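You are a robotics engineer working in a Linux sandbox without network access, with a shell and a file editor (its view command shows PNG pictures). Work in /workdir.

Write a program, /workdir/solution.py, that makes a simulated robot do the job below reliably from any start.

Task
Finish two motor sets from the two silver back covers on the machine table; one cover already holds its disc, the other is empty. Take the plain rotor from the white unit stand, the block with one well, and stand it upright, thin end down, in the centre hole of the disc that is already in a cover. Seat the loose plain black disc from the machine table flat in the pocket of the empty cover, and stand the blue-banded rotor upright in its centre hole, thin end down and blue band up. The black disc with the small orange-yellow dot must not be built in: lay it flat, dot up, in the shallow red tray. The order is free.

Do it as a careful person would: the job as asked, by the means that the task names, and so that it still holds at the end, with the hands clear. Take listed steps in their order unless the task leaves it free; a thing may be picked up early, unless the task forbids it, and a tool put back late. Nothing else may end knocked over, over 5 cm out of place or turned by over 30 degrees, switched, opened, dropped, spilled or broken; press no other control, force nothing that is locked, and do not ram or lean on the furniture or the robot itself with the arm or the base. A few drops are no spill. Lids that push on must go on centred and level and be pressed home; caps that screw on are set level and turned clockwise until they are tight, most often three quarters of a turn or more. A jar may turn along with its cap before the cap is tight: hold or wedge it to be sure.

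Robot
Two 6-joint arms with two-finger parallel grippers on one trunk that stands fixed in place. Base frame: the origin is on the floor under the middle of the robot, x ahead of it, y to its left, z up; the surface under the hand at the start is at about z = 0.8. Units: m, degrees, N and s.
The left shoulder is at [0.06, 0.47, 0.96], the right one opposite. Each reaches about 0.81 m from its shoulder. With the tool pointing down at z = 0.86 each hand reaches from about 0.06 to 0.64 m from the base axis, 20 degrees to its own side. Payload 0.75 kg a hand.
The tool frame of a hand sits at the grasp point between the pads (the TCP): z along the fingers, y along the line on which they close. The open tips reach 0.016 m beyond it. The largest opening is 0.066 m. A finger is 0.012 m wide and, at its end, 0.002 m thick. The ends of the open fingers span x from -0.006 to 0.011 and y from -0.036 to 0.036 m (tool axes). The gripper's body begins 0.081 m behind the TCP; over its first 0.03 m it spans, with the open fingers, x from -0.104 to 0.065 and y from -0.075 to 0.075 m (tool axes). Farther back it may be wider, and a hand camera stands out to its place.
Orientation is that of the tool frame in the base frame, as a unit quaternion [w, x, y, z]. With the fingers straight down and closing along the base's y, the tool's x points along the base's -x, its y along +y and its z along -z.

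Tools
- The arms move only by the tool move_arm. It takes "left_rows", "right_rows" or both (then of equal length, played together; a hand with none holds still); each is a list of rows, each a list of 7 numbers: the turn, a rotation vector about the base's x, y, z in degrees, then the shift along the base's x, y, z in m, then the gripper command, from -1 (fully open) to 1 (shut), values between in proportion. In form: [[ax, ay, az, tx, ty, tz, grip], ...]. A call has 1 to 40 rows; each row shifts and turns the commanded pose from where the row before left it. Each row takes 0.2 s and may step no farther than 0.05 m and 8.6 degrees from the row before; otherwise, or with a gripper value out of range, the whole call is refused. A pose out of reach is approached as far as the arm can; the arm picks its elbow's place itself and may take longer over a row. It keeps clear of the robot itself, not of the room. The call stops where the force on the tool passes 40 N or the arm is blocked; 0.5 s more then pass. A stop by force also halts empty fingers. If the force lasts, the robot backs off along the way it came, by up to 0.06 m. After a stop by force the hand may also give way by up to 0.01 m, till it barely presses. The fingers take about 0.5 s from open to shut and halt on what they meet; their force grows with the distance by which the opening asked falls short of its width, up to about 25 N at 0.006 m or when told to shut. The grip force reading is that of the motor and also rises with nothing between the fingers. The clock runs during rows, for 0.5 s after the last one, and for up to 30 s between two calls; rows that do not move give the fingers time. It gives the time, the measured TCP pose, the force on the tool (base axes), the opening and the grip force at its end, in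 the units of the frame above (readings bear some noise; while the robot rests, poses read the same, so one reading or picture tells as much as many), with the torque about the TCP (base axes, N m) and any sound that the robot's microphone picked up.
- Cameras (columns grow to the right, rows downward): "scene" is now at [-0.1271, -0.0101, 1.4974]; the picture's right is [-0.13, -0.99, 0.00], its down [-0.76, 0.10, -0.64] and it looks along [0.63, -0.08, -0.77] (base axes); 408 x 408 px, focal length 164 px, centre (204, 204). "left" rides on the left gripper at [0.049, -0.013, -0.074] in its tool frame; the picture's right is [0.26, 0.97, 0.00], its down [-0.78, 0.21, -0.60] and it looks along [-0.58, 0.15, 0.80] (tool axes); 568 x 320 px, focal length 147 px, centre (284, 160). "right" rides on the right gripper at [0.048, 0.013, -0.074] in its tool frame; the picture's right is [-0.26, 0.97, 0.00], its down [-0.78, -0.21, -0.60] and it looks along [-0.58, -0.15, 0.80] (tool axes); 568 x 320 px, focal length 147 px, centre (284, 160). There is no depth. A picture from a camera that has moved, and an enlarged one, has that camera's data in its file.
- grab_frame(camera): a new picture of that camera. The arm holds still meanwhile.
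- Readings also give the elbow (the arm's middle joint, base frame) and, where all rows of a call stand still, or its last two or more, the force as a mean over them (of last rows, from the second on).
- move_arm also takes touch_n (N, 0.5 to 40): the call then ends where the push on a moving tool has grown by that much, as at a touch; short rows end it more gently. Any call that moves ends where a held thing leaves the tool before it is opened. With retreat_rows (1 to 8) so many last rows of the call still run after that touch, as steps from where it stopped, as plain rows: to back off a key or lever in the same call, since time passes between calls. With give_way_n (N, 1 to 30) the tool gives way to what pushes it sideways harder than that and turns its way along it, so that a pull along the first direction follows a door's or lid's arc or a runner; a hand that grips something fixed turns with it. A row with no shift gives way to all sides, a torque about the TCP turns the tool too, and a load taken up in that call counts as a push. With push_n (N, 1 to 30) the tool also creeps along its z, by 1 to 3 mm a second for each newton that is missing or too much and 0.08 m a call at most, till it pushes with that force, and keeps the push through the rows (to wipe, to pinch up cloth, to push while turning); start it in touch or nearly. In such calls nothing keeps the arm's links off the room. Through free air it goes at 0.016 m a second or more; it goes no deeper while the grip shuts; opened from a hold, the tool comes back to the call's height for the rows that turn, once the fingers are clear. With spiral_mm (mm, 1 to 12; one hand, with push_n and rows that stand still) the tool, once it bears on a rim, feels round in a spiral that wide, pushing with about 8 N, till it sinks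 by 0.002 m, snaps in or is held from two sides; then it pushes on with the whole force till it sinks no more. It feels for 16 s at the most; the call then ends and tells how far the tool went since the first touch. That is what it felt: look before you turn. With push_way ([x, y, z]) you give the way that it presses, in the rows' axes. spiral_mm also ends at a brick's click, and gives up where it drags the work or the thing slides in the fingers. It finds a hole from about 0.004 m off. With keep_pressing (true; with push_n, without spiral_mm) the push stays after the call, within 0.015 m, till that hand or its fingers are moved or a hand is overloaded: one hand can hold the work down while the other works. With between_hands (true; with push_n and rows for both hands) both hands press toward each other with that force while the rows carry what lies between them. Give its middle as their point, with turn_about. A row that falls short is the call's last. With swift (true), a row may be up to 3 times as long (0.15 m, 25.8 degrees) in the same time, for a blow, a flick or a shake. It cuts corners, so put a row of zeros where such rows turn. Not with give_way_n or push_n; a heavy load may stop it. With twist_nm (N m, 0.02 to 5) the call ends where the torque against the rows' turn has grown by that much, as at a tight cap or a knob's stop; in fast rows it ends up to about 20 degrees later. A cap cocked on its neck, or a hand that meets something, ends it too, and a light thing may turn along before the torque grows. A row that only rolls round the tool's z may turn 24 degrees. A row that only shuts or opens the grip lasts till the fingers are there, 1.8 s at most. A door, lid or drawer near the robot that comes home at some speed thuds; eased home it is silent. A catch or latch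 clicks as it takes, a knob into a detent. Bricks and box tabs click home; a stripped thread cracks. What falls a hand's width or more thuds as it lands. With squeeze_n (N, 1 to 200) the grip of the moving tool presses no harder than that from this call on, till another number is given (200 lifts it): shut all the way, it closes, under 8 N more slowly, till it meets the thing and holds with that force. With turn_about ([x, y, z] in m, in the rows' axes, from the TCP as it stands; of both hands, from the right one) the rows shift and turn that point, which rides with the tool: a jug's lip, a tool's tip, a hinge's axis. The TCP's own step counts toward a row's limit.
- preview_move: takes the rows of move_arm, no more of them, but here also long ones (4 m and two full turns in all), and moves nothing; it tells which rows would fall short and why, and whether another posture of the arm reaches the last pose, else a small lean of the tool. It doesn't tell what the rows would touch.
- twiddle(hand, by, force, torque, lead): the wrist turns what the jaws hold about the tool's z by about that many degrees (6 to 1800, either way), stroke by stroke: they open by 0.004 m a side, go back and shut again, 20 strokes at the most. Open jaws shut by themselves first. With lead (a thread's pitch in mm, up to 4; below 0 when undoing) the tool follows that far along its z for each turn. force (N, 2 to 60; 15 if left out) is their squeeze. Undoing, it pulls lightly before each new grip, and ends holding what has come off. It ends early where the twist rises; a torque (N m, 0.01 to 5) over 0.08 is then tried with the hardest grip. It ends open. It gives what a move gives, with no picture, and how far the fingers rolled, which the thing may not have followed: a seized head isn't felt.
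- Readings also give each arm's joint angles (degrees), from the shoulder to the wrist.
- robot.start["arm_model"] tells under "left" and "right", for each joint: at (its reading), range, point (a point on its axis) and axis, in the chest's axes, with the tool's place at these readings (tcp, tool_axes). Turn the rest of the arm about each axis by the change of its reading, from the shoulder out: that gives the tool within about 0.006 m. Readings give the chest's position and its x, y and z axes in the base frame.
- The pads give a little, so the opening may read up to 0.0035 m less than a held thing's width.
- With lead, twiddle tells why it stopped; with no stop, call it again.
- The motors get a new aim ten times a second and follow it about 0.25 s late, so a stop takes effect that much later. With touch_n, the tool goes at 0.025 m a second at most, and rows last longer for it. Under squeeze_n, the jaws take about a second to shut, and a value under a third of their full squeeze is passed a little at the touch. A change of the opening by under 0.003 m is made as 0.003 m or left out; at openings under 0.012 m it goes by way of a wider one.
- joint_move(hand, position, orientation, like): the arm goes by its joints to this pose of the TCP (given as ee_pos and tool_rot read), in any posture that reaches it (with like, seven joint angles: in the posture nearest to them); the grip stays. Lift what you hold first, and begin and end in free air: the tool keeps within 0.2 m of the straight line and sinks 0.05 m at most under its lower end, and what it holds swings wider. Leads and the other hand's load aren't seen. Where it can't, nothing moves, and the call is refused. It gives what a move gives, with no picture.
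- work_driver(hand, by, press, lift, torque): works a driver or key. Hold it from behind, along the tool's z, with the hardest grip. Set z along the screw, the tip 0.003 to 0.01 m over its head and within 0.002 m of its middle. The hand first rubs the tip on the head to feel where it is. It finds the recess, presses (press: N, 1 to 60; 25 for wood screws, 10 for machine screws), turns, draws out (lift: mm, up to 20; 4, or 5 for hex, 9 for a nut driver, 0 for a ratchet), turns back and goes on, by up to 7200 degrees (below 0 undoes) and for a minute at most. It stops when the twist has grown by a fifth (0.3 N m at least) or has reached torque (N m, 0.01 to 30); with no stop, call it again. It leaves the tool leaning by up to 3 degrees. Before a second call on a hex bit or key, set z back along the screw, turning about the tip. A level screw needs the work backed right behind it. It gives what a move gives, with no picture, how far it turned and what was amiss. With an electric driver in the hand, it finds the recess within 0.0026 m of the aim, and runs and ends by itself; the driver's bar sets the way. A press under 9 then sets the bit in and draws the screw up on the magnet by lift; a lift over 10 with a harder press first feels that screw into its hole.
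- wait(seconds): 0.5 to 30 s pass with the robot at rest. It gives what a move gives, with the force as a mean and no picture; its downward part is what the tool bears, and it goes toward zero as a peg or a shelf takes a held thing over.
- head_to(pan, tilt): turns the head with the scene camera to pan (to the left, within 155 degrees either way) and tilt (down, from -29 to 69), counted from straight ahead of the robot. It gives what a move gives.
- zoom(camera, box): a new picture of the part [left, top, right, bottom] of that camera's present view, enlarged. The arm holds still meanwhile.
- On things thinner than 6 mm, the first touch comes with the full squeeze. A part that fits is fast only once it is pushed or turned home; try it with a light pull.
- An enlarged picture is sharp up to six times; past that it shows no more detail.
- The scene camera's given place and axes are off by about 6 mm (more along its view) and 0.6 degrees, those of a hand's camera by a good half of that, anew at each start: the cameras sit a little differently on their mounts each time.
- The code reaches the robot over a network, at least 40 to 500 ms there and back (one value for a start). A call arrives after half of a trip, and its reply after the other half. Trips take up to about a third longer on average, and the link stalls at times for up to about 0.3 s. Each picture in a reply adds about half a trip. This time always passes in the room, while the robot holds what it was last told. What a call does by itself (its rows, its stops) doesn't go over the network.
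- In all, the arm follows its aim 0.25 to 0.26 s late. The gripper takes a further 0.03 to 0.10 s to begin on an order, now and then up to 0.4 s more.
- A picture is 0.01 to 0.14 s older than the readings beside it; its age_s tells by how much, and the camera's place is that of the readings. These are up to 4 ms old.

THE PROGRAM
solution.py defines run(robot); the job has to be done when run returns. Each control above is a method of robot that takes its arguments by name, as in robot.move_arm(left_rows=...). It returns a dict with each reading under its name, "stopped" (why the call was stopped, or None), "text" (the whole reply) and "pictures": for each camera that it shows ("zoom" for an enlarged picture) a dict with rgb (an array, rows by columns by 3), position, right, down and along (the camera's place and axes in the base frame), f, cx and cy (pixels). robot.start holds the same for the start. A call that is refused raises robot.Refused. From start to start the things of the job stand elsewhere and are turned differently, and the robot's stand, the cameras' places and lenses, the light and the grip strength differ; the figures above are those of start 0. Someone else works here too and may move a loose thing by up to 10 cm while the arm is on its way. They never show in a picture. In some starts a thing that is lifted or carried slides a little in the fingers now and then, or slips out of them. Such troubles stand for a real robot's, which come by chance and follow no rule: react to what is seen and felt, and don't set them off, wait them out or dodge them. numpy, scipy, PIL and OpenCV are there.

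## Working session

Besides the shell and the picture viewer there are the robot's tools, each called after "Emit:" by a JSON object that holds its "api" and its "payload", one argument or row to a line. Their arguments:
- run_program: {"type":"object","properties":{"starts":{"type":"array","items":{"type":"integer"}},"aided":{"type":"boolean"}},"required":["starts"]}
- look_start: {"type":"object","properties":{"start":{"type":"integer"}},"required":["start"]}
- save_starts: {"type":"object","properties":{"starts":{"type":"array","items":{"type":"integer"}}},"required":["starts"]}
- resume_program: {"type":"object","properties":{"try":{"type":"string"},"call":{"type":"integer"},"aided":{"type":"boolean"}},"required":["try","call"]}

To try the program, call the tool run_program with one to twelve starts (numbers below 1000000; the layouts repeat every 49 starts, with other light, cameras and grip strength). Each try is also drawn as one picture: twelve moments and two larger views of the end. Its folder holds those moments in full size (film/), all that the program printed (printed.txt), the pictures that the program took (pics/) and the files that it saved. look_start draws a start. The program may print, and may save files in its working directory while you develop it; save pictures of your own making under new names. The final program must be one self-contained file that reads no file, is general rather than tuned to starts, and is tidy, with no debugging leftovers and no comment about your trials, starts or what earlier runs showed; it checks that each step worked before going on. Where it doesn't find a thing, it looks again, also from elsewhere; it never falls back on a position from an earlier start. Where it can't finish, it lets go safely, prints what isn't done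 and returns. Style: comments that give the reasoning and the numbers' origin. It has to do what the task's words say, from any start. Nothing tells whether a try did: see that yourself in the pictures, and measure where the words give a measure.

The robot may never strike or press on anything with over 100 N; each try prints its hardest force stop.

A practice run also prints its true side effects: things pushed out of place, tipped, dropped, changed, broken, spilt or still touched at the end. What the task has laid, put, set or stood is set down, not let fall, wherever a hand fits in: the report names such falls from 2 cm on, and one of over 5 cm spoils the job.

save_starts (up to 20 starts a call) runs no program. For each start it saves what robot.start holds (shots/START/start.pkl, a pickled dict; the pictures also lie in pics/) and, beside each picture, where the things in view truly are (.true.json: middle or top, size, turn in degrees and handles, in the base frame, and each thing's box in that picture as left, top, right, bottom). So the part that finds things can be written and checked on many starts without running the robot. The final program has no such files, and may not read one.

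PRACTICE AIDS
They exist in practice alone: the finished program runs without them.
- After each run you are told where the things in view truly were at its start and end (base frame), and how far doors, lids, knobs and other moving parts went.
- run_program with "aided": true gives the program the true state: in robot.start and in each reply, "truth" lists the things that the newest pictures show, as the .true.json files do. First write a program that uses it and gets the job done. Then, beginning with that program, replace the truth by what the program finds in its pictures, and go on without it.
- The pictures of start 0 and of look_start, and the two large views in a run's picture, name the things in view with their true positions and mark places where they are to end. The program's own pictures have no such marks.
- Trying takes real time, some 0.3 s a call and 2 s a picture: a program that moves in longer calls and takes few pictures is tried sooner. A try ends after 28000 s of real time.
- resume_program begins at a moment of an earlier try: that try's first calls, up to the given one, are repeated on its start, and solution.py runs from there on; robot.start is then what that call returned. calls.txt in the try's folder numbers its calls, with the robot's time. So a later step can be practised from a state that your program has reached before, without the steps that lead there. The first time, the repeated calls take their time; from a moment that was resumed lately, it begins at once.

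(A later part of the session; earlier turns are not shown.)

View /tmp/a.png

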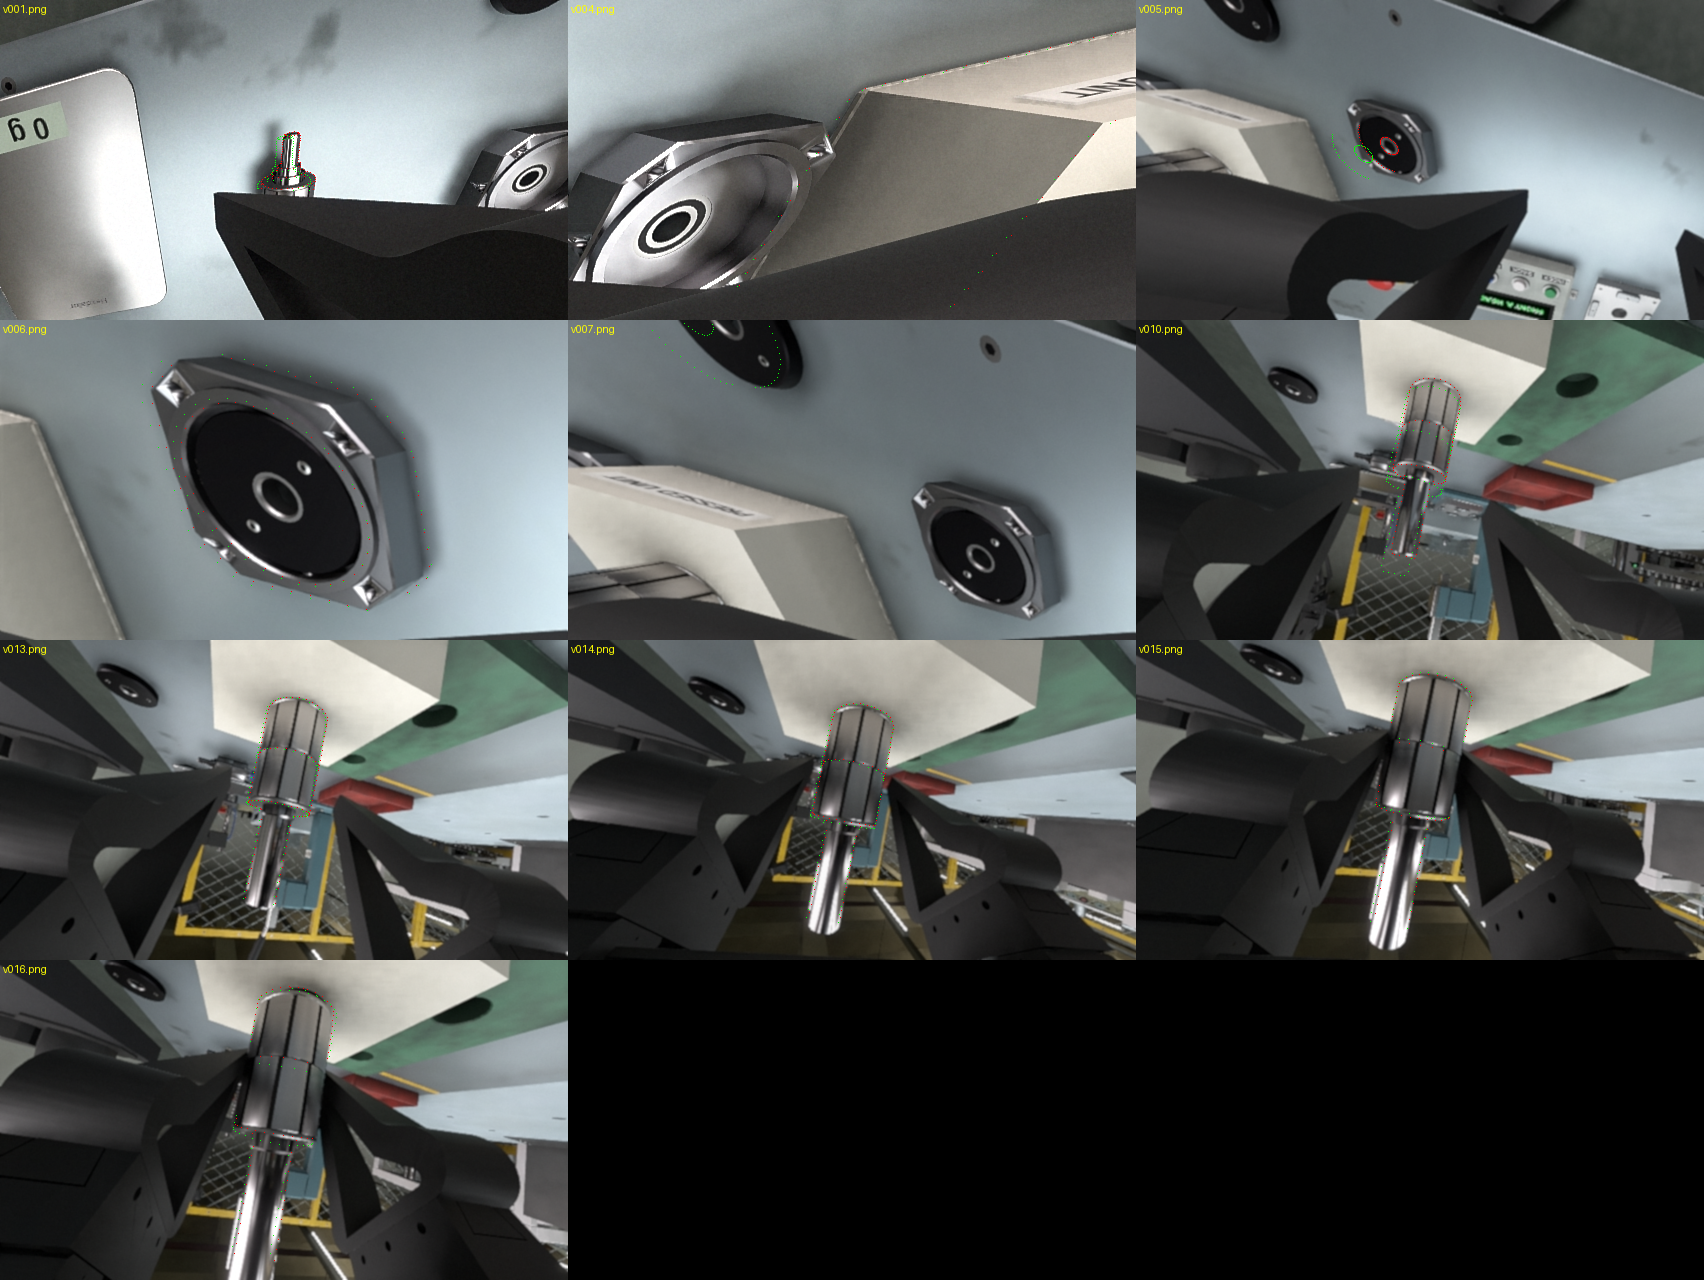

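```bash
cd /workdir/dev; wc -l parts/*.py hooks.py; cat parts/10_geometry.py parts/20_pictures.py
```

```text
  152 parts/10_geometry.py
  122 parts/20_pictures.py
  268 parts/30_shapes.py
  145 parts/40_belief.py
  144 parts/50_arm.py
  272 parts/60_world.py
  156 parts/70_plans.py
  163 parts/80_job.py
   72 hooks.py
 1494 total
import itertools

import cv2
import numpy as np
from scipy.spatial.transform import Rotation

MM = 0.001
DEG = np.pi / 180
UP = np.array([0.0, 0.0, 1.0])
TABLE_Z = 0.8           # as the task gives it; the filter refines it


class Trouble(Exception):
    """A step did not come out as it should; the text says what was seen."""


# ---------------------------------------------------------------- geometry

def rot(vector):
    """Rotation matrix of a rotation vector."""
    return cv2.Rodrigues(np.asarray(vector, float))[0]


def rotvec(matrix):
    """Rotation vector of a rotation matrix (the direct form is exact for small turns)."""
    cos = (np.trace(matrix) - 1) / 2
    if cos < -0.9:
        return Rotation.from_matrix(matrix).as_rotvec()
    skew = (matrix - matrix.T)[[2, 0, 1], [1, 2, 0]] / 2
    sin = np.linalg.norm(skew)
    return skew * (np.arctan2(sin, cos) / sin if sin > 1e-9 else 1.0)


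def unit(v):
    return np.asarray(v, float) / np.linalg.norm(v, axis=-1, keepdims=True)


def frame(place=(0, 0, 0), axes=None):
    pose = np.eye(4)
    pose[:3, 3] = place
    if axes is not None:
        pose[:3, :3] = axes
    return pose


def inverse(pose):
    return frame(-pose[:3, :3].T @ pose[:3, 3], pose[:3, :3].T)


def apply(pose, points):
    return np.asarray(points) @ pose[:3, :3].T + pose[:3, 3]


def nudged(pose, twist):
    """The pose shifted by twist[:3] and turned about its own origin by twist[3:]."""
    return frame(pose[:3, 3] + twist[:3], rot(twist[3:]) @ pose[:3, :3])


def shifted(pose, shift):
    return frame(pose[:3, 3] + shift, pose[:3, :3])


def twist_between(start, end):
    return np.r_[end[:3, 3] - start[:3, 3], rotvec(end[:3, :3] @ start[:3, :3].T)]


def attitude(heading, lean):
    """Tool axes with the fingers leaning from straight down toward a heading, the jaws level.

    With a positive lean the hand's camera is on the low side and looks under what is held.
    """
    return rot(heading * UP) @ rot([0, -lean, 0]) @ np.diag([-1.0, 1.0, -1.0])


def bearing(v):
    return np.arctan2(v[1], v[0])


def angle_about(axis, start, end):
    """The turn about an axis that brings one direction nearest to another."""
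    return np.arctan2(np.linalg.det([axis, start, end]), start @ end - (axis @ start) * (axis @ end))


def tilt_of(pose):
    return np.arccos(np.clip(pose[2, 2], -1, 1))


def circle(count):
    """Level unit vectors all round."""
    angles = np.arange(count) * 2 * np.pi / count
    return np.stack([np.cos(angles), np.sin(angles), 0 * angles], 1)


class Chain:
    """One arm's kinematics in the base frame, from the model that the robot reports."""

    JOINTS = [0, 1, 3, 4, 5, 6]     # the third of the seven readings is a fixed joint

    def __init__(self, start, side):
        model = start["arm_model"][side]
        chest = np.array(start["chest position"])
        self.at = np.radians(model["at"])[self.JOINTS]
        self.points = np.array(model["point"])[self.JOINTS] + chest
        self.axes = unit(np.array(model["axis"])[self.JOINTS])
        left, _, right = np.linalg.svd(np.array(model["tool_axes"]).T)
        self.tool = frame(np.array(model["tcp"]) + chest, left @ right)
        self.shoulder = self.points[1]
        self.range = np.radians(model["range"])[self.JOINTS]
        # Plans keep off the joint stops, off the stretched elbow (straight at 11 degrees) and
        # off the straight wrist, where the robot's own solver would flip the forearm.
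        self.roomy = self.range + np.array([4, -4]) * DEG
        self.roomy[2, 0] = 24 * DEG
        self.roomy[3] = -140 * DEG, 140 * DEG
        self.roomy[4, 0] = 16 * DEG

    def forward(self, joints):
        """Tool pose, and the place and direction of each joint's axis."""
        turn, shift = np.eye(3), np.zeros(3)
        points, axes = np.empty((6, 3)), np.empty((6, 3))
        for i in range(6):
            points[i], axes[i] = turn @ self.points[i] + shift, turn @ self.axes[i]
            turn = turn @ rot(self.axes[i] * (joints[i] - self.at[i]))
            shift = points[i] - turn @ self.points[i]
        return frame(shift, turn) @ self.tool, points, axes

    def pose(self, joints):
        return self.forward(joints)[0]

    def jacobian(self, joints):
        pose, points, axes = self.forward(joints)
        return pose, np.vstack([np.cross(axes, pose[:3, 3] - points).T, axes.T])

    def solve(self, goal):
        """Joint angles for a tool pose, elbow up and wrist bent forward; None if out of reach.

        The wrist's three axes meet in a point, so each joint in turn has one thing to aim.
        """
        shoulder, elbow, wrist = self.points[[1, 2, 4]]
        target = apply(goal @ inverse(self.tool), wrist) - shoulder
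        upper, fore = np.linalg.norm([elbow - shoulder, wrist - elbow], axis=1)
        cos_bend = (target @ target - upper ** 2 - fore ** 2) / (2 * upper * fore)
        if abs(cos_bend) > 1:
            return None
        joints = self.at.copy()
        joints[2] += np.arccos(cos_bend) - angle_about(self.axes[2], elbow - shoulder, wrist - elbow)
        for i, column in ((0, None), (1, None), (3, 2), (4, 2), (5, 0)):
            pose, points, axes = self.forward(joints)
            now, wanted = (points[4] - shoulder, target) if i < 2 else (pose[:3, column], goal[:3, column])
            joints[i] += angle_about(axes[i], now, wanted)
        return (joints + np.pi) % (2 * np.pi) - np.pi


# ---------------------------------------------------------------- pictures

# What an edge of an outline looks like. The first three have a sign: the named quantity grows
# along the edge's normal. Polished steel mirrors its surroundings, so its edges have none.
BRIGHTER, BLUER, REDDER, ANY_EDGE = range(4)

# Colours at the level of View, where the table is at about 150; wide enough for a colour cast.
COLOURS = {
    "black": lambda r, g, b: r + g + b < 3 * 65,
    "bright": lambda r, g, b: r + g + b > 3 * 100,
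    "red": lambda r, g, b: r > 1.35 * g + 5,
    "blue": lambda r, g, b: (b > 1.35 * r + 12) & (b > 1.08 * g),
    "yellow": lambda r, g, b: (r > 1.3 * b + 25) & (g > b + 15),
}


def sample(image, pixels):
    """Bilinear samples at an (n, m, 2) array of pixels."""
    pixels = pixels.astype(np.float32)
    return cv2.remap(image, pixels[..., 0], pixels[..., 1], cv2.INTER_LINEAR)


class View:
    """A picture with its camera's data."""

    def __init__(self, picture):
        self.rgb, self.f = picture["rgb"], picture["f"]
        self.centre = np.array([picture["cx"], picture["cy"]]) - 0.5    # as an array index
        self.size = np.array(self.rgb.shape[1::-1])
        left, _, right = np.linalg.svd(np.stack([picture[k] for k in ("right", "down", "along")], 1))
        self.read_pose = frame(picture["position"], left @ right)
        # Scaled to a fixed level, so that thresholds hold in any light.
        self.level = 150 / max(np.percentile(self.rgb[::4, ::4].mean(2), 80), 60)
        self.hidden = np.zeros(self.rgb.shape[:2], np.uint8)    # where the fingers are
        self._gradients, self._fields = {}, {}

    def project(self, points):
        return self.centre + self.f * points[..., :2] / np.maximum(points[..., 2:], 1e-3)

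    def pixel_rates(self, points, origin):
        """How the pixels of points move with a twist of their body about origin: (n, 2, 6)."""
        rates = np.zeros((len(points), 2, 3))
        rates[:, 0, 0] = rates[:, 1, 1] = 1
        rates[:, :, 2] = -points[:, :2] / points[:, 2:]
        rates *= (self.f / points[:, 2])[:, None, None]
        return np.concatenate([rates, np.cross((points - origin)[:, None], rates)], 2)

    def shows(self, pixels, border=3):
        inside = ((pixels > border) & (pixels < self.size - 1 - border)).all(-1)
        u, v = np.clip(np.rint(pixels), 0, self.size - 1).astype(int).T
        return inside & (self.hidden[v, u] == 0)

    def share(self, colour, points):
        """What share of the points that show has this colour."""
        pixels = self.project(points)
        u, v = np.rint(pixels[self.shows(pixels)]).astype(int).T
        return COLOURS[colour](*(self.rgb[v, u] * self.level).T).mean() if len(u) else 0.0

    def gradients(self, blur):
        """Gradients (along u, along v) of brightness, blueness and redness."""
        if blur not in self._gradients:
            rgb = (self.rgb * self.level).astype(np.float32)
            red, green, blue = cv2.split(cv2.GaussianBlur(rgb, (0, 0), blur))
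            layers = cv2.merge([(red + green + blue) / 3, blue - red, red - green])
            self._gradients[blur] = [cv2.Sobel(layers, cv2.CV_32F, *way, scale=blur / 8)
                                     for way in ((1, 0), (0, 1))]
        return self._gradients[blur]

    def field(self, look, blur):
        """Edge directions as two layers, of length near 1 on clear edges and near 0 on grain."""
        if (look, blur) not in self._fields:
            du, dv = self.gradients(blur)
            if look == ANY_EDGE:    # the doubled angle takes the sign away
                size = (du ** 2 + dv ** 2).sum(2) + 3.0 ** 2
                layers = (du ** 2 - dv ** 2).sum(2) / size, 2 * (du * dv).sum(2) / size
            else:
                du, dv = du[..., look], dv[..., look]
                size = np.sqrt(du ** 2 + dv ** 2 + 5.0 ** 2)
                layers = du / size, dv / size
            self._fields[look, blur] = layers
        return self._fields[look, blur]

    def score_shifts(self, pixels, normals, looks, reach, blur, stride):
        """How well an outline lies on edges (1: all of it) at each shift up to reach pixels."""
        steps = int(np.ceil(reach / stride))
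        pad = steps * stride
        total = np.zeros((2 * steps + 1, 2 * steps + 1), np.float32)
        doubled = np.stack([normals[:, 0] ** 2 - normals[:, 1] ** 2, 2 * normals.prod(1)], 1)
        weights = np.where((looks == ANY_EDGE)[:, None], doubled, normals).astype(np.float32)
        centres = np.rint(pixels).astype(int)
        first = np.maximum(0, -((centres - pad) // stride))     # clip the window to the picture
        last = np.minimum(2 * steps, (self.size - 1 - centres + pad) // stride) + 1
        low, high = centres - pad + first * stride, centres - pad + (last - 1) * stride + 1
        for look, weight, a, b, c, d in itertools.compress(zip(looks, weights, first, last, low, high),
                                                           (last > first).all(1)):
            for layer, factor in zip(self.field(look, blur), weight):
                total[a[1]:b[1], a[0]:b[0]] += factor * layer[c[1]:d[1]:stride, c[0]:d[0]:stride]
        offsets = np.arange(-pad, pad + 1, stride)
        return total / len(pixels), np.stack(np.meshgrid(offsets, offsets), -1)

    def find_edges(self, pixels, normals, looks, reach):
        """Distance along each normal to the best edge within reach, and whether there is one."""
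        steps = np.arange(-reach, reach + 0.1, 0.5)
        line = pixels[:, None] + normals[:, None] * steps[:, None]
        du, dv = (sample(layers, line) for layers in self.gradients(1.0))
        nu, nv = normals[:, 0, None, None], normals[:, 1, None, None]
        across, along = du * nu + dv * nv, du * nv - dv * nu
        rows, layer, signless = np.arange(len(pixels)), np.minimum(looks, 2), looks == ANY_EDGE
        across, along = (np.where(signless[:, None], np.linalg.norm(g, axis=2), g[rows, :, layer])
                         for g in (across, along))
        middle = across[:, 1:-1]
        peak = ((middle >= across[:, :-2]) & (middle >= across[:, 2:]) & (middle > 3.5)
                & (np.abs(along[:, 1:-1]) < 0.4 * middle + 1))
        # Reflections inside steel are often stronger than its outline, so strength counts
        # little there and nearness decides.
        merit = np.where(signless[:, None], np.minimum(middle, 10), np.minimum(middle, 30))
        best = (peak * merit / (1 + (steps[1:-1] / reach) ** 2)).argmax(1)
        a, b, c = (across[rows, best + k] for k in range(3))
        fraction = np.clip((a - c) / np.minimum(2 * (a - 2 * b + c), -1e-6), -0.5, 0.5)
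        return steps[best + 1] + 0.5 * fraction, peak[rows, best]
```

```bash
cd /workdir/dev; cat parts/30_shapes.py parts/40_belief.py
```

```text
# ---------------------------------------------------------------- shapes
# The parts' sizes were measured on enlarged pictures. An outline is a table with one row per
# edge point: place (3), tangent (3), direction in which the look grows (3), look (1).

def edge_rows(points, tangents, outward, look):
    rows = np.empty((len(points), 10))
    rows[:, :3], rows[:, 3:6], rows[:, 6:9], rows[:, 9] = points, tangents, outward, look
    return rows


def ring(radius, height, count, look, sign=1):
    outward = circle(count)
    tangents = outward[:, [1, 0, 2]] * [-1, 1, 0]
    return edge_rows(radius * outward + height * UP, tangents, sign * outward, look)


def segment(start, end, count, outward, look):
    points = start + (np.arange(count)[:, None] + 0.5) / count * (end - start)
    return edge_rows(points, unit(end - start), outward, look)


def prism_rim(corners, height, look):
    """Top rim of an upright prism, its corners given counterclockwise; a point every 7 mm."""
    corners = np.c_[corners, np.full(len(corners), height)]
    return np.vstack([segment(a, b, round(np.linalg.norm(b - a) / (7 * MM)), unit(np.cross(b - a, UP)), look)
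                      for a, b in zip(corners, np.roll(corners, -1, 0))])


def facing(rim, eye):
    """Which rows of an upright wall's rim lie on the side toward the eye."""
    return ((eye - rim[:, :3])[:, :2] * rim[:, 6:8]).sum(1) > 0


def wall_outline(rim, depth, eye):
    """Outline of an upright body from its top rim: the near side shows the foot instead."""
    rim = rim.copy()
    rim[facing(rim, eye), 2] -= depth
    return rim


def rectangle(half_x, half_y):
    return np.array([[half_x, half_y], [-half_x, half_y], [-half_x, -half_y], [half_x, -half_y]])


def patch(radii, height):
    """Points on level rings, where a colour is looked for."""
    return np.vstack([radius * MM * circle(60) + height * UP for radius in radii])


def behind(cylinders, points, eye):
    """Which points are hidden from the eye by coaxial cylinders (bottom, top, radius)."""
    ray = eye - points + 1e-9
    a, b = (ray[:, :2] ** 2).sum(1), (ray[:, :2] * points[:, :2]).sum(1)
    hidden = np.zeros(len(points), bool)
    for bottom, top, radius in cylinders:
        slack = 0.2 * MM        # so that a body does not hide its own outline
        square = b ** 2 - a * ((points[:, :2] ** 2).sum(1) - (radius - slack) ** 2)
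        root = np.sqrt(np.maximum(square, 0))
        ends = (np.array([[bottom + slack], [top - slack]]) - points[:, 2]) / ray[:, 2]
        enter = np.maximum(np.maximum((-b - root) / a, ends.min(0)), 0)
        hidden |= (square > 0) & (enter < np.minimum(np.minimum((root - b) / a, ends.max(0)), 1))
    return hidden


def gap_from(*beyond):
    """Distance from a body, given how far points lie beyond its bounds; negative inside."""
    beyond = np.column_stack(beyond)
    return np.linalg.norm(np.maximum(beyond, 0), axis=1) + np.minimum(beyond.max(1), 0)


class Shape:
    """cylinders hide what is behind them; colour is found at the points of spots; yaws is
    how many turns a search tries, spread over the angle after which the shape repeats."""

    cylinders, colour, spots, yaws = [], None, None, [0.0]

    @classmethod
    def bare(cls, rows, pose, screens=()):
        """The rows that a camera sees past the shape itself and past screens (pose, cylinders)."""
        eye = inverse(pose)[:3, 3]
        for into, cylinders in [(np.eye(4), cls.cylinders), *screens]:
            rows = rows[~behind(cylinders, apply(into, rows[:, :3]), apply(into, eye))]
        return rows

    @classmethod
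    def edges(cls, pose, screens=()):
        return cls.bare(cls.outline(inverse(pose)[:3, 3]), pose, screens)

    @classmethod
    def has_colour(cls, view, pose, screens=()):
        return not cls.colour or view.share(cls.colour, apply(pose, cls.bare(cls.spots, pose, screens))) > 0.4

    @classmethod
    def gap(cls, points):
        radii, z = np.hypot(points[:, 0], points[:, 1]), points[:, 2]
        return np.min([gap_from(radii - radius, np.maximum(bottom - z, z - top))
                       for bottom, top, radius in cls.cylinders], 0)

    @classmethod
    def surface(cls):
        """Points that stand for the shape when it is carried."""
        return np.vstack([radius * circle(12) + z * UP for *ends, radius in cls.cylinders for z in ends])


class Disc(Shape):
    """Black disc with a bright hub. Its origin is the middle of its top face."""

    RADIUS, THICKNESS, HUB = 29.5 * MM, 9 * MM, 9 * MM
    cylinders = [(-THICKNESS, 0, RADIUS)]
    colour, spots = "black", patch(range(12, 28, 2), 0)
    rim, hub = ring(RADIUS, 0, 64, BRIGHTER), ring(HUB, 0, 40, BRIGHTER, -1)
    resting = frame((0, 0, TABLE_Z + THICKNESS))

    @classmethod
    def outline(cls, eye):
        return np.vstack([wall_outline(cls.rim, cls.THICKNESS, eye), cls.hub])


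class SeatedDisc(Disc):
    """In a pocket only the far rim stands out, against the pocket's wall."""

    @classmethod
    def outline(cls, eye):
        return np.vstack([cls.rim[cls.rim[:, 6:8] @ unit(eye[:2]) < -0.5], cls.hub])


class Cover(Shape):
    """Square cover with cut corners, a round boss and a pocket. Origin: the middle of its foot."""

    HALF, CORNER, PLATE, TOP = 40 * MM, 26.1 * MM, 20 * MM, 24 * MM
    FLOOR, POCKET, MOUTH = 13 * MM, 31.5 * MM, 32.7 * MM
    yaws, resting = np.arange(0, 90, 15) * DEG, frame((0, 0, TABLE_Z))
    rim = prism_rim([(HALF, CORNER), (CORNER, HALF), (-CORNER, HALF), (-HALF, CORNER), (-HALF, -CORNER),
                     (-CORNER, -HALF), (CORNER, -HALF), (HALF, -CORNER)], PLATE, ANY_EDGE)
    mouth = ring(MOUTH, TOP, 32, ANY_EDGE)
    seat = frame((0, 0, FLOOR + Disc.THICKNESS))

    @classmethod
    def outline(cls, eye):
        return np.vstack([wall_outline(cls.rim, cls.PLATE, eye), cls.mouth])

    @classmethod
    def gap(cls, points):
        across = np.abs(points[:, :2])
        corner = (across.sum(1) - cls.HALF - cls.CORNER) / np.sqrt(2)
        return gap_from(np.maximum(across.max(1) - cls.HALF, corner), points[:, 2] - cls.TOP)


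class EmptyCover(Cover):
    """The bearing on the pocket's floor is matt: hole, light ring, dark seal, light ring."""

    bearing = np.vstack([ring(radius * MM, Cover.FLOOR, 24, BRIGHTER, sign)
                         for radius, sign in ((6.8, 1), (9.2, -1), (11.9, 1))])

    @classmethod
    def outline(cls, eye):
        points = cls.bearing[:, :3]
        at_mouth = points + (eye - points) * (cls.TOP - cls.FLOOR) / (eye[2] - cls.FLOOR)
        return np.vstack([super().outline(eye), cls.bearing[np.hypot(*at_mouth[:, :2].T) < cls.POCKET]])


class Rotor(Shape):
    """Stepped steel shaft. Origin: the middle of its thick body; z points from the thin end."""

    FOOT, RADIUS = -67 * MM, 20 * MM
    cylinders = (np.array([(0, 24, 6), (24, 30, 8.5), (30, 36, 12), (36, 98, 20), (98, 104, 11),
                           (104, 160, 9.5)]) * MM + [FOOT, FOOT, 0])
    yaws, resting = np.arange(0, 360, 7.5) * DEG, frame((0, 0, TABLE_Z + RADIUS), rot([0, np.pi / 2, 0]))
    # The chamfered foot, two steps, the body's ends and its seam, the chamfered top.
    rims = np.vstack([ring(radius * MM, (height - 67) * MM, count, ANY_EDGE) for height, radius, count in (
        (0, 5, 16), (24, 8.5, 12), (30, 12, 12), (36, 20, 32), (67, 20, 24), (98, 20, 32), (160, 8.5, 12))])
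    flank = np.vstack([segment(np.array([radius, 0, bottom + MM]), np.array([radius, 0, top - MM]), count, UP, 0)
                       for (bottom, top, radius), count in zip(cylinders, (12, 2, 2, 18, 1, 12))])

    @classmethod
    def outline(cls, eye):
        radii, heights = cls.flank[:, :1], cls.flank[:, 2:3]
        grazing = np.arccos(np.minimum(radii / np.hypot(eye[0], eye[1]), 1))
        rows = [cls.rims]
        for angles in (bearing(eye) - grazing, bearing(eye) + grazing):     # where the sight grazes it
            outward = np.c_[np.cos(angles), np.sin(angles), 0 * angles]
            rows.append(edge_rows(radii * outward + heights * UP, UP, outward, ANY_EDGE))
        return np.vstack(rows)


class BlueRotor(Rotor):
    BAND = Rotor.FOOT + 108 * MM, Rotor.FOOT + 118.5 * MM
    colour, spots = "blue", patch([9.6], np.mean(BAND) + MM)
    band = np.vstack([ring(9.6 * MM, height, 24, BLUER) for height in BAND])
    band[:, 6:9] = np.repeat([UP, -UP], 24, 0)

    @classmethod
    def outline(cls, eye):
        return np.vstack([super().outline(eye), cls.band])


class Stand(Shape):
    """White block with the well in its middle. Origin: the middle of its foot."""

    HALF, TOP = 55 * MM, 68 * MM
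    cylinders = [(0, TOP, HALF)]
    colour, spots = "bright", patch([35, 45], TOP)
    yaws, resting = np.arange(0, 90, 10) * DEG, frame((0, 0, TABLE_Z))
    rim = prism_rim(rectangle(HALF, HALF), TOP, ANY_EDGE)
    seat = frame((0, 0, TOP + 31 * MM))     # the rotor's body, 62 mm long, rests on the top

    @classmethod
    def outline(cls, eye):
        return np.vstack([wall_outline(cls.rim, cls.TOP, eye), cls.rim[facing(cls.rim, eye)]])

    @classmethod
    def gap(cls, points):
        return gap_from(np.abs(points[:, :2]) - cls.HALF, points[:, 2] - cls.TOP)


class Tray(Shape):
    """Shallow red tray. Origin: the middle of its foot."""

    HALF, TOP, FLOOR, WALL = np.array([78, 73]) * MM, 30 * MM, 3 * MM, 4 * MM
    colour, spots = "red", patch([20, 40, 60], 10 * MM)
    yaws, resting = np.arange(0, 180, 10) * DEG, frame((0, 0, TABLE_Z))
    rim = prism_rim(rectangle(*HALF), TOP, REDDER)
    rim = rim[(np.abs(rim[:, :2]) < HALF - 10 * MM).any(1)]     # the corners are round

    @classmethod
    def outline(cls, eye):
        return wall_outline(cls.rim, cls.TOP, eye) * ([1] * 6 + [-1] * 3 + [1])

    @classmethod
    def gap(cls, points):
        beyond = gap_from(np.abs(points[:, :2]) - cls.HALF)
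        return gap_from(np.maximum(beyond, -beyond - cls.WALL), points[:, 2] - cls.TOP)


class Gripper:
    """The hand in its tool frame; a finger's y counts outward from its pad."""

    TIP, TIP_X = 15.5 * MM, (-4 * MM, 6.4 * MM)
    # The three straight edges of a fingertip that the hand's camera sees, and their outsides.
    EDGES = np.array([[(6.44, 2.09, 15), (10.34, 10.77, -5), (1, 0, 0)],
                      [(5, 0, 15.42), (-2.5, 0, 15.5), (0, -0.5, 1)],
                      [(-3.96, 0.11, 14), (-11.4, 2.14, -6), (-1, -0.5, 0)]]) * MM
    TAPER = np.array([[(-4, 0, 15.5), (-4, 2, 15.5), (6.4, 2, 15.5), (6.4, 0, 15.5)],
                      [(-27, 4, -55), (-27, 30, -55), (20, 31, -55), (20, 4, -55)]]) * MM
    # Spheres of 12 mm that fill the body, the bracket behind it and the camera.
    BODY = np.array([(*point, 12) for point in itertools.chain(
        itertools.product((-23, 0, 23), range(-63, 64, 21), (-87, -105, -122)),
        itertools.product((-92, -70, -48), (-18, 0, 18), (-97, -122)),
        itertools.product((40, 54), (-15, 0, 15), (-78, -95)))]) * MM

    @staticmethod
    def on_both(points, opening):
        return [(points + [0, opening / 2, 0]) * [1, side, 1] for side in (1, -1)]

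    @classmethod
    def outline(cls, opening):
        return np.vstack([segment(*(line + [0, opening / 2, 0]) * [1, side, 1], 10, outward * [1, side, 1], BRIGHTER)
                          for side in (1, -1) for line, outward in zip(cls.EDGES[:, :2], cls.EDGES[:, 2])])

    @classmethod
    def fingers(cls, opening):
        """Points along the fingers' edges."""
        shares = np.array([0, 0.06, 0.12, 0.2, 0.3, 0.4, 0.55, 0.7, 0.85, 1])[:, None, None]
        corners = cls.TAPER[0] + shares * (cls.TAPER[1] - cls.TAPER[0])
        points = np.concatenate([corners, (corners + np.roll(corners, 1, 1)) / 2]).reshape(-1, 3)
        return np.vstack(cls.on_both(points, opening))


# ---------------------------------------------------------------- what is known, and how well

class Belief:
    """A Kalman filter over named blocks of small corrections."""

    def __init__(self):
        self.mean, self.cov, self.blocks = np.zeros(0), np.zeros((0, 0)), {}

    def reset(self, key, sigma):
        """Make a block zero, with this spread and no tie to the others."""
        if key not in self.blocks:
            self.blocks[key] = np.arange(len(sigma)) + len(self.mean)
            self.mean, self.cov = np.pad(self.mean, (0, len(sigma))), np.pad(self.cov, (0, len(sigma)))
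        self.fade(key, 0, sigma)

    def fade(self, key, keep, sigma):
        """Keep this share of a block; the rest becomes unknown again, with spread sigma."""
        index = self.blocks[key]
        self.mean[index] *= keep
        self.cov[index] *= keep
        self.cov[:, index] *= keep
        self.loosen(key, np.sqrt(1 - keep ** 2) * np.asarray(sigma))

    def loosen(self, key, sigma):
        index = self.blocks[key]
        self.cov[index, index] += np.square(sigma)

    def __getitem__(self, key):
        return self.mean[self.blocks[key]]

    def linearise(self, pose_of, keys):
        """A pose that depends on these blocks, and the Jacobian of its twist."""
        pose, jacobian = pose_of(), np.zeros((6, len(self.mean)))
        for i in np.concatenate([self.blocks[key] for key in keys]):
            self.mean[i] += 1e-5
            jacobian[:, i] = twist_between(pose, pose_of()) / 1e-5
            self.mean[i] -= 1e-5
        return pose, jacobian

    def update(self, pose_of, keys, fit):
        """Take in a fitted outline. Iterated, because the arms' errors reach several degrees."""
        before = self.mean.copy()
        for _ in range(3):
            pose, jacobian = self.linearise(pose_of, keys)
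            rows = fit.rows @ jacobian
            news = fit.values - fit.rows @ twist_between(fit.pose, pose) + rows @ (self.mean - before)
            gain = np.linalg.solve(rows @ self.cov @ rows.T + np.eye(len(rows)), rows @ self.cov).T
            self.mean = before + gain @ news
        keep = np.eye(len(self.mean)) - gain @ rows
        self.cov = keep @ self.cov @ keep.T + gain @ gain.T


class Fit:
    """An outline laid on a picture's edges, starting from a pose in the camera's frame.

    outline_at(pose) gives the rows that show; prior and spread are the expected pose and the
    covariance of its twist. Afterwards rows @ twist = values is what the edges say, in units
    of their own uncertainty, and support is the share of the outline that lies on an edge.
    """

    EDGE_NOISE = 0.8    # px; more than the grain gives, as neighbouring errors go together

    def __init__(self, view, outline_at, pose, prior, spread):
        self.support, self.count, self.pose = 0.0, 0, pose
        weight = np.linalg.inv(spread + 1e-12 * np.eye(6))
        for reach in (5, 3.5, 2.5, 2, 2):
            points, pixels, normals, looks = in_picture(view, outline_at(self.pose), self.pose)
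            if len(points) < 12:
                return
            offset, found = view.find_edges(pixels, normals, looks, reach)
            rates = np.einsum("nk,nkj->nj", normals, view.pixel_rates(points, self.pose[:3, 3]))
            away, step = twist_between(prior, self.pose), np.zeros(6)
            for _ in range(4):      # Cauchy weights leave out edges that belong to other things
                trust = found / (1 + ((offset - rates @ step) / (0.3 * reach)) ** 2)
                weighted = rates.T * trust / self.EDGE_NOISE ** 2
                step = np.linalg.solve(weighted @ rates + weight, weighted @ offset - weight @ away)
            self.pose, offset = nudged(self.pose, step), offset - rates @ step
        on_edge = found & (np.abs(offset) < 1.0 + 0.15 * MM * view.f / self.pose[2, 3])
        self.support, self.count = on_edge.mean(), int(on_edge.sum())
        away = twist_between(prior, self.pose)
        self.surprise = np.sqrt(away @ weight @ away)
        # Errors that all points share: the model's own (0.1 mm, 0.3 degrees, 0.3 % in size,
        # which reads as distance), the picture's centre and the blur's bias (0.25 px each).
        shared = np.c_[rates * np.repeat([0.1 * MM, 0.3 * DEG], 3), rates[:, :3] @ self.pose[:3, 3] * 0.003,
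                       0.25 * normals, np.full(len(normals), 0.25)]
        noise = np.diag(self.EDGE_NOISE ** 2 / np.maximum(trust, 1e-6)) + shared @ shared.T
        white = np.linalg.solve(np.linalg.cholesky(noise), np.c_[rates, offset])
        basis, self.rows = np.linalg.qr(white[:, :6])
        self.values = basis.T @ white[:, 6]


def in_picture(view, rows, pose, anywhere=False):
    """Camera points, pixels, pixel normals and looks of those rows that the picture shows."""
    points = apply(pose, rows[:, :3])
    pixels = view.project(points)
    along, outward = (view.project(points + 1e-4 * rows[:, k:k + 3] @ pose[:3, :3].T) - pixels
                      for k in (3, 6))
    normals = unit(along[:, ::-1] * [1, -1] + 1e-12)
    normals *= np.where((normals * outward).sum(1) < 0, -1, 1)[:, None]
    shown = (view.shows(pixels) | anywhere) & (points[:, 2] > 0.02)
    return points[shown], pixels[shown], normals[shown], rows[shown, 9].astype(int)


def search(view, outline_at, pose, spread, tries=80):
    """Where the outline lies best, as (score, pose) with the best first.

    All shifts in the picture that the spread allows are scored; what the spread leaves open
    besides (distance, tilt) is drawn at random, as often as it changes the outline's shape.
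    """
    points = in_picture(view, outline_at(pose), pose)[0]
    if len(points) < 12:
        return []
    rates = view.pixel_rates(points, pose[:3, 3])
    mean_rate = rates.mean(0)
    shift_cov = mean_rate @ spread @ mean_rate.T + np.eye(2)
    by_shift = spread @ mean_rate.T @ np.linalg.inv(shift_cov)
    rest = spread - by_shift @ mean_rate @ spread
    values, vectors = np.linalg.eigh(rest)
    root = vectors * np.sqrt(np.maximum(values, 0))
    change = np.sqrt(((rates @ root) ** 2).sum() / len(points))     # px
    blur = 2.0 if view.f / pose[2, 3] > 2000 else 1.2               # finer than 0.5 mm a pixel?
    reach = min(3.5 * np.sqrt(np.linalg.eigvalsh(shift_cov)[1]) + 2, 160)
    draws = np.random.default_rng(0).normal(size=(int(np.clip(4 * change ** 2, 1, tries)), 6))
    draws[0] = 0
    found = []
    for draw in draws:
        guess = nudged(pose, root @ draw)
        _, pixels, normals, looks = in_picture(view, outline_at(guess), guess)
        if len(pixels) < 0.6 * len(points):
            continue
        scores, shifts = view.score_shifts(pixels, normals, looks, reach, blur, round(blur))
        scores -= 0.004 * ((shifts @ np.linalg.inv(shift_cov)) * shifts).sum(-1)    # prefer the near
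        best = np.unravel_index(scores.argmax(), scores.shape)
        found.append((scores[best], nudged(guess, by_shift @ shifts[best])))
    return sorted(found, key=lambda entry: -entry[0])


def best_fit(view, outline_at, pose, spread):
    """The best supported fit among the search's best guesses, or None."""
    fits = [Fit(view, outline_at, guess, pose, spread)
            for _, guess in search(view, outline_at, pose, spread)[:6]]
    fits = [fit for fit in fits if fit.count >= 12]
    return max(fits, key=lambda fit: fit.support - 0.004 * fit.surprise ** 2, default=None)
```

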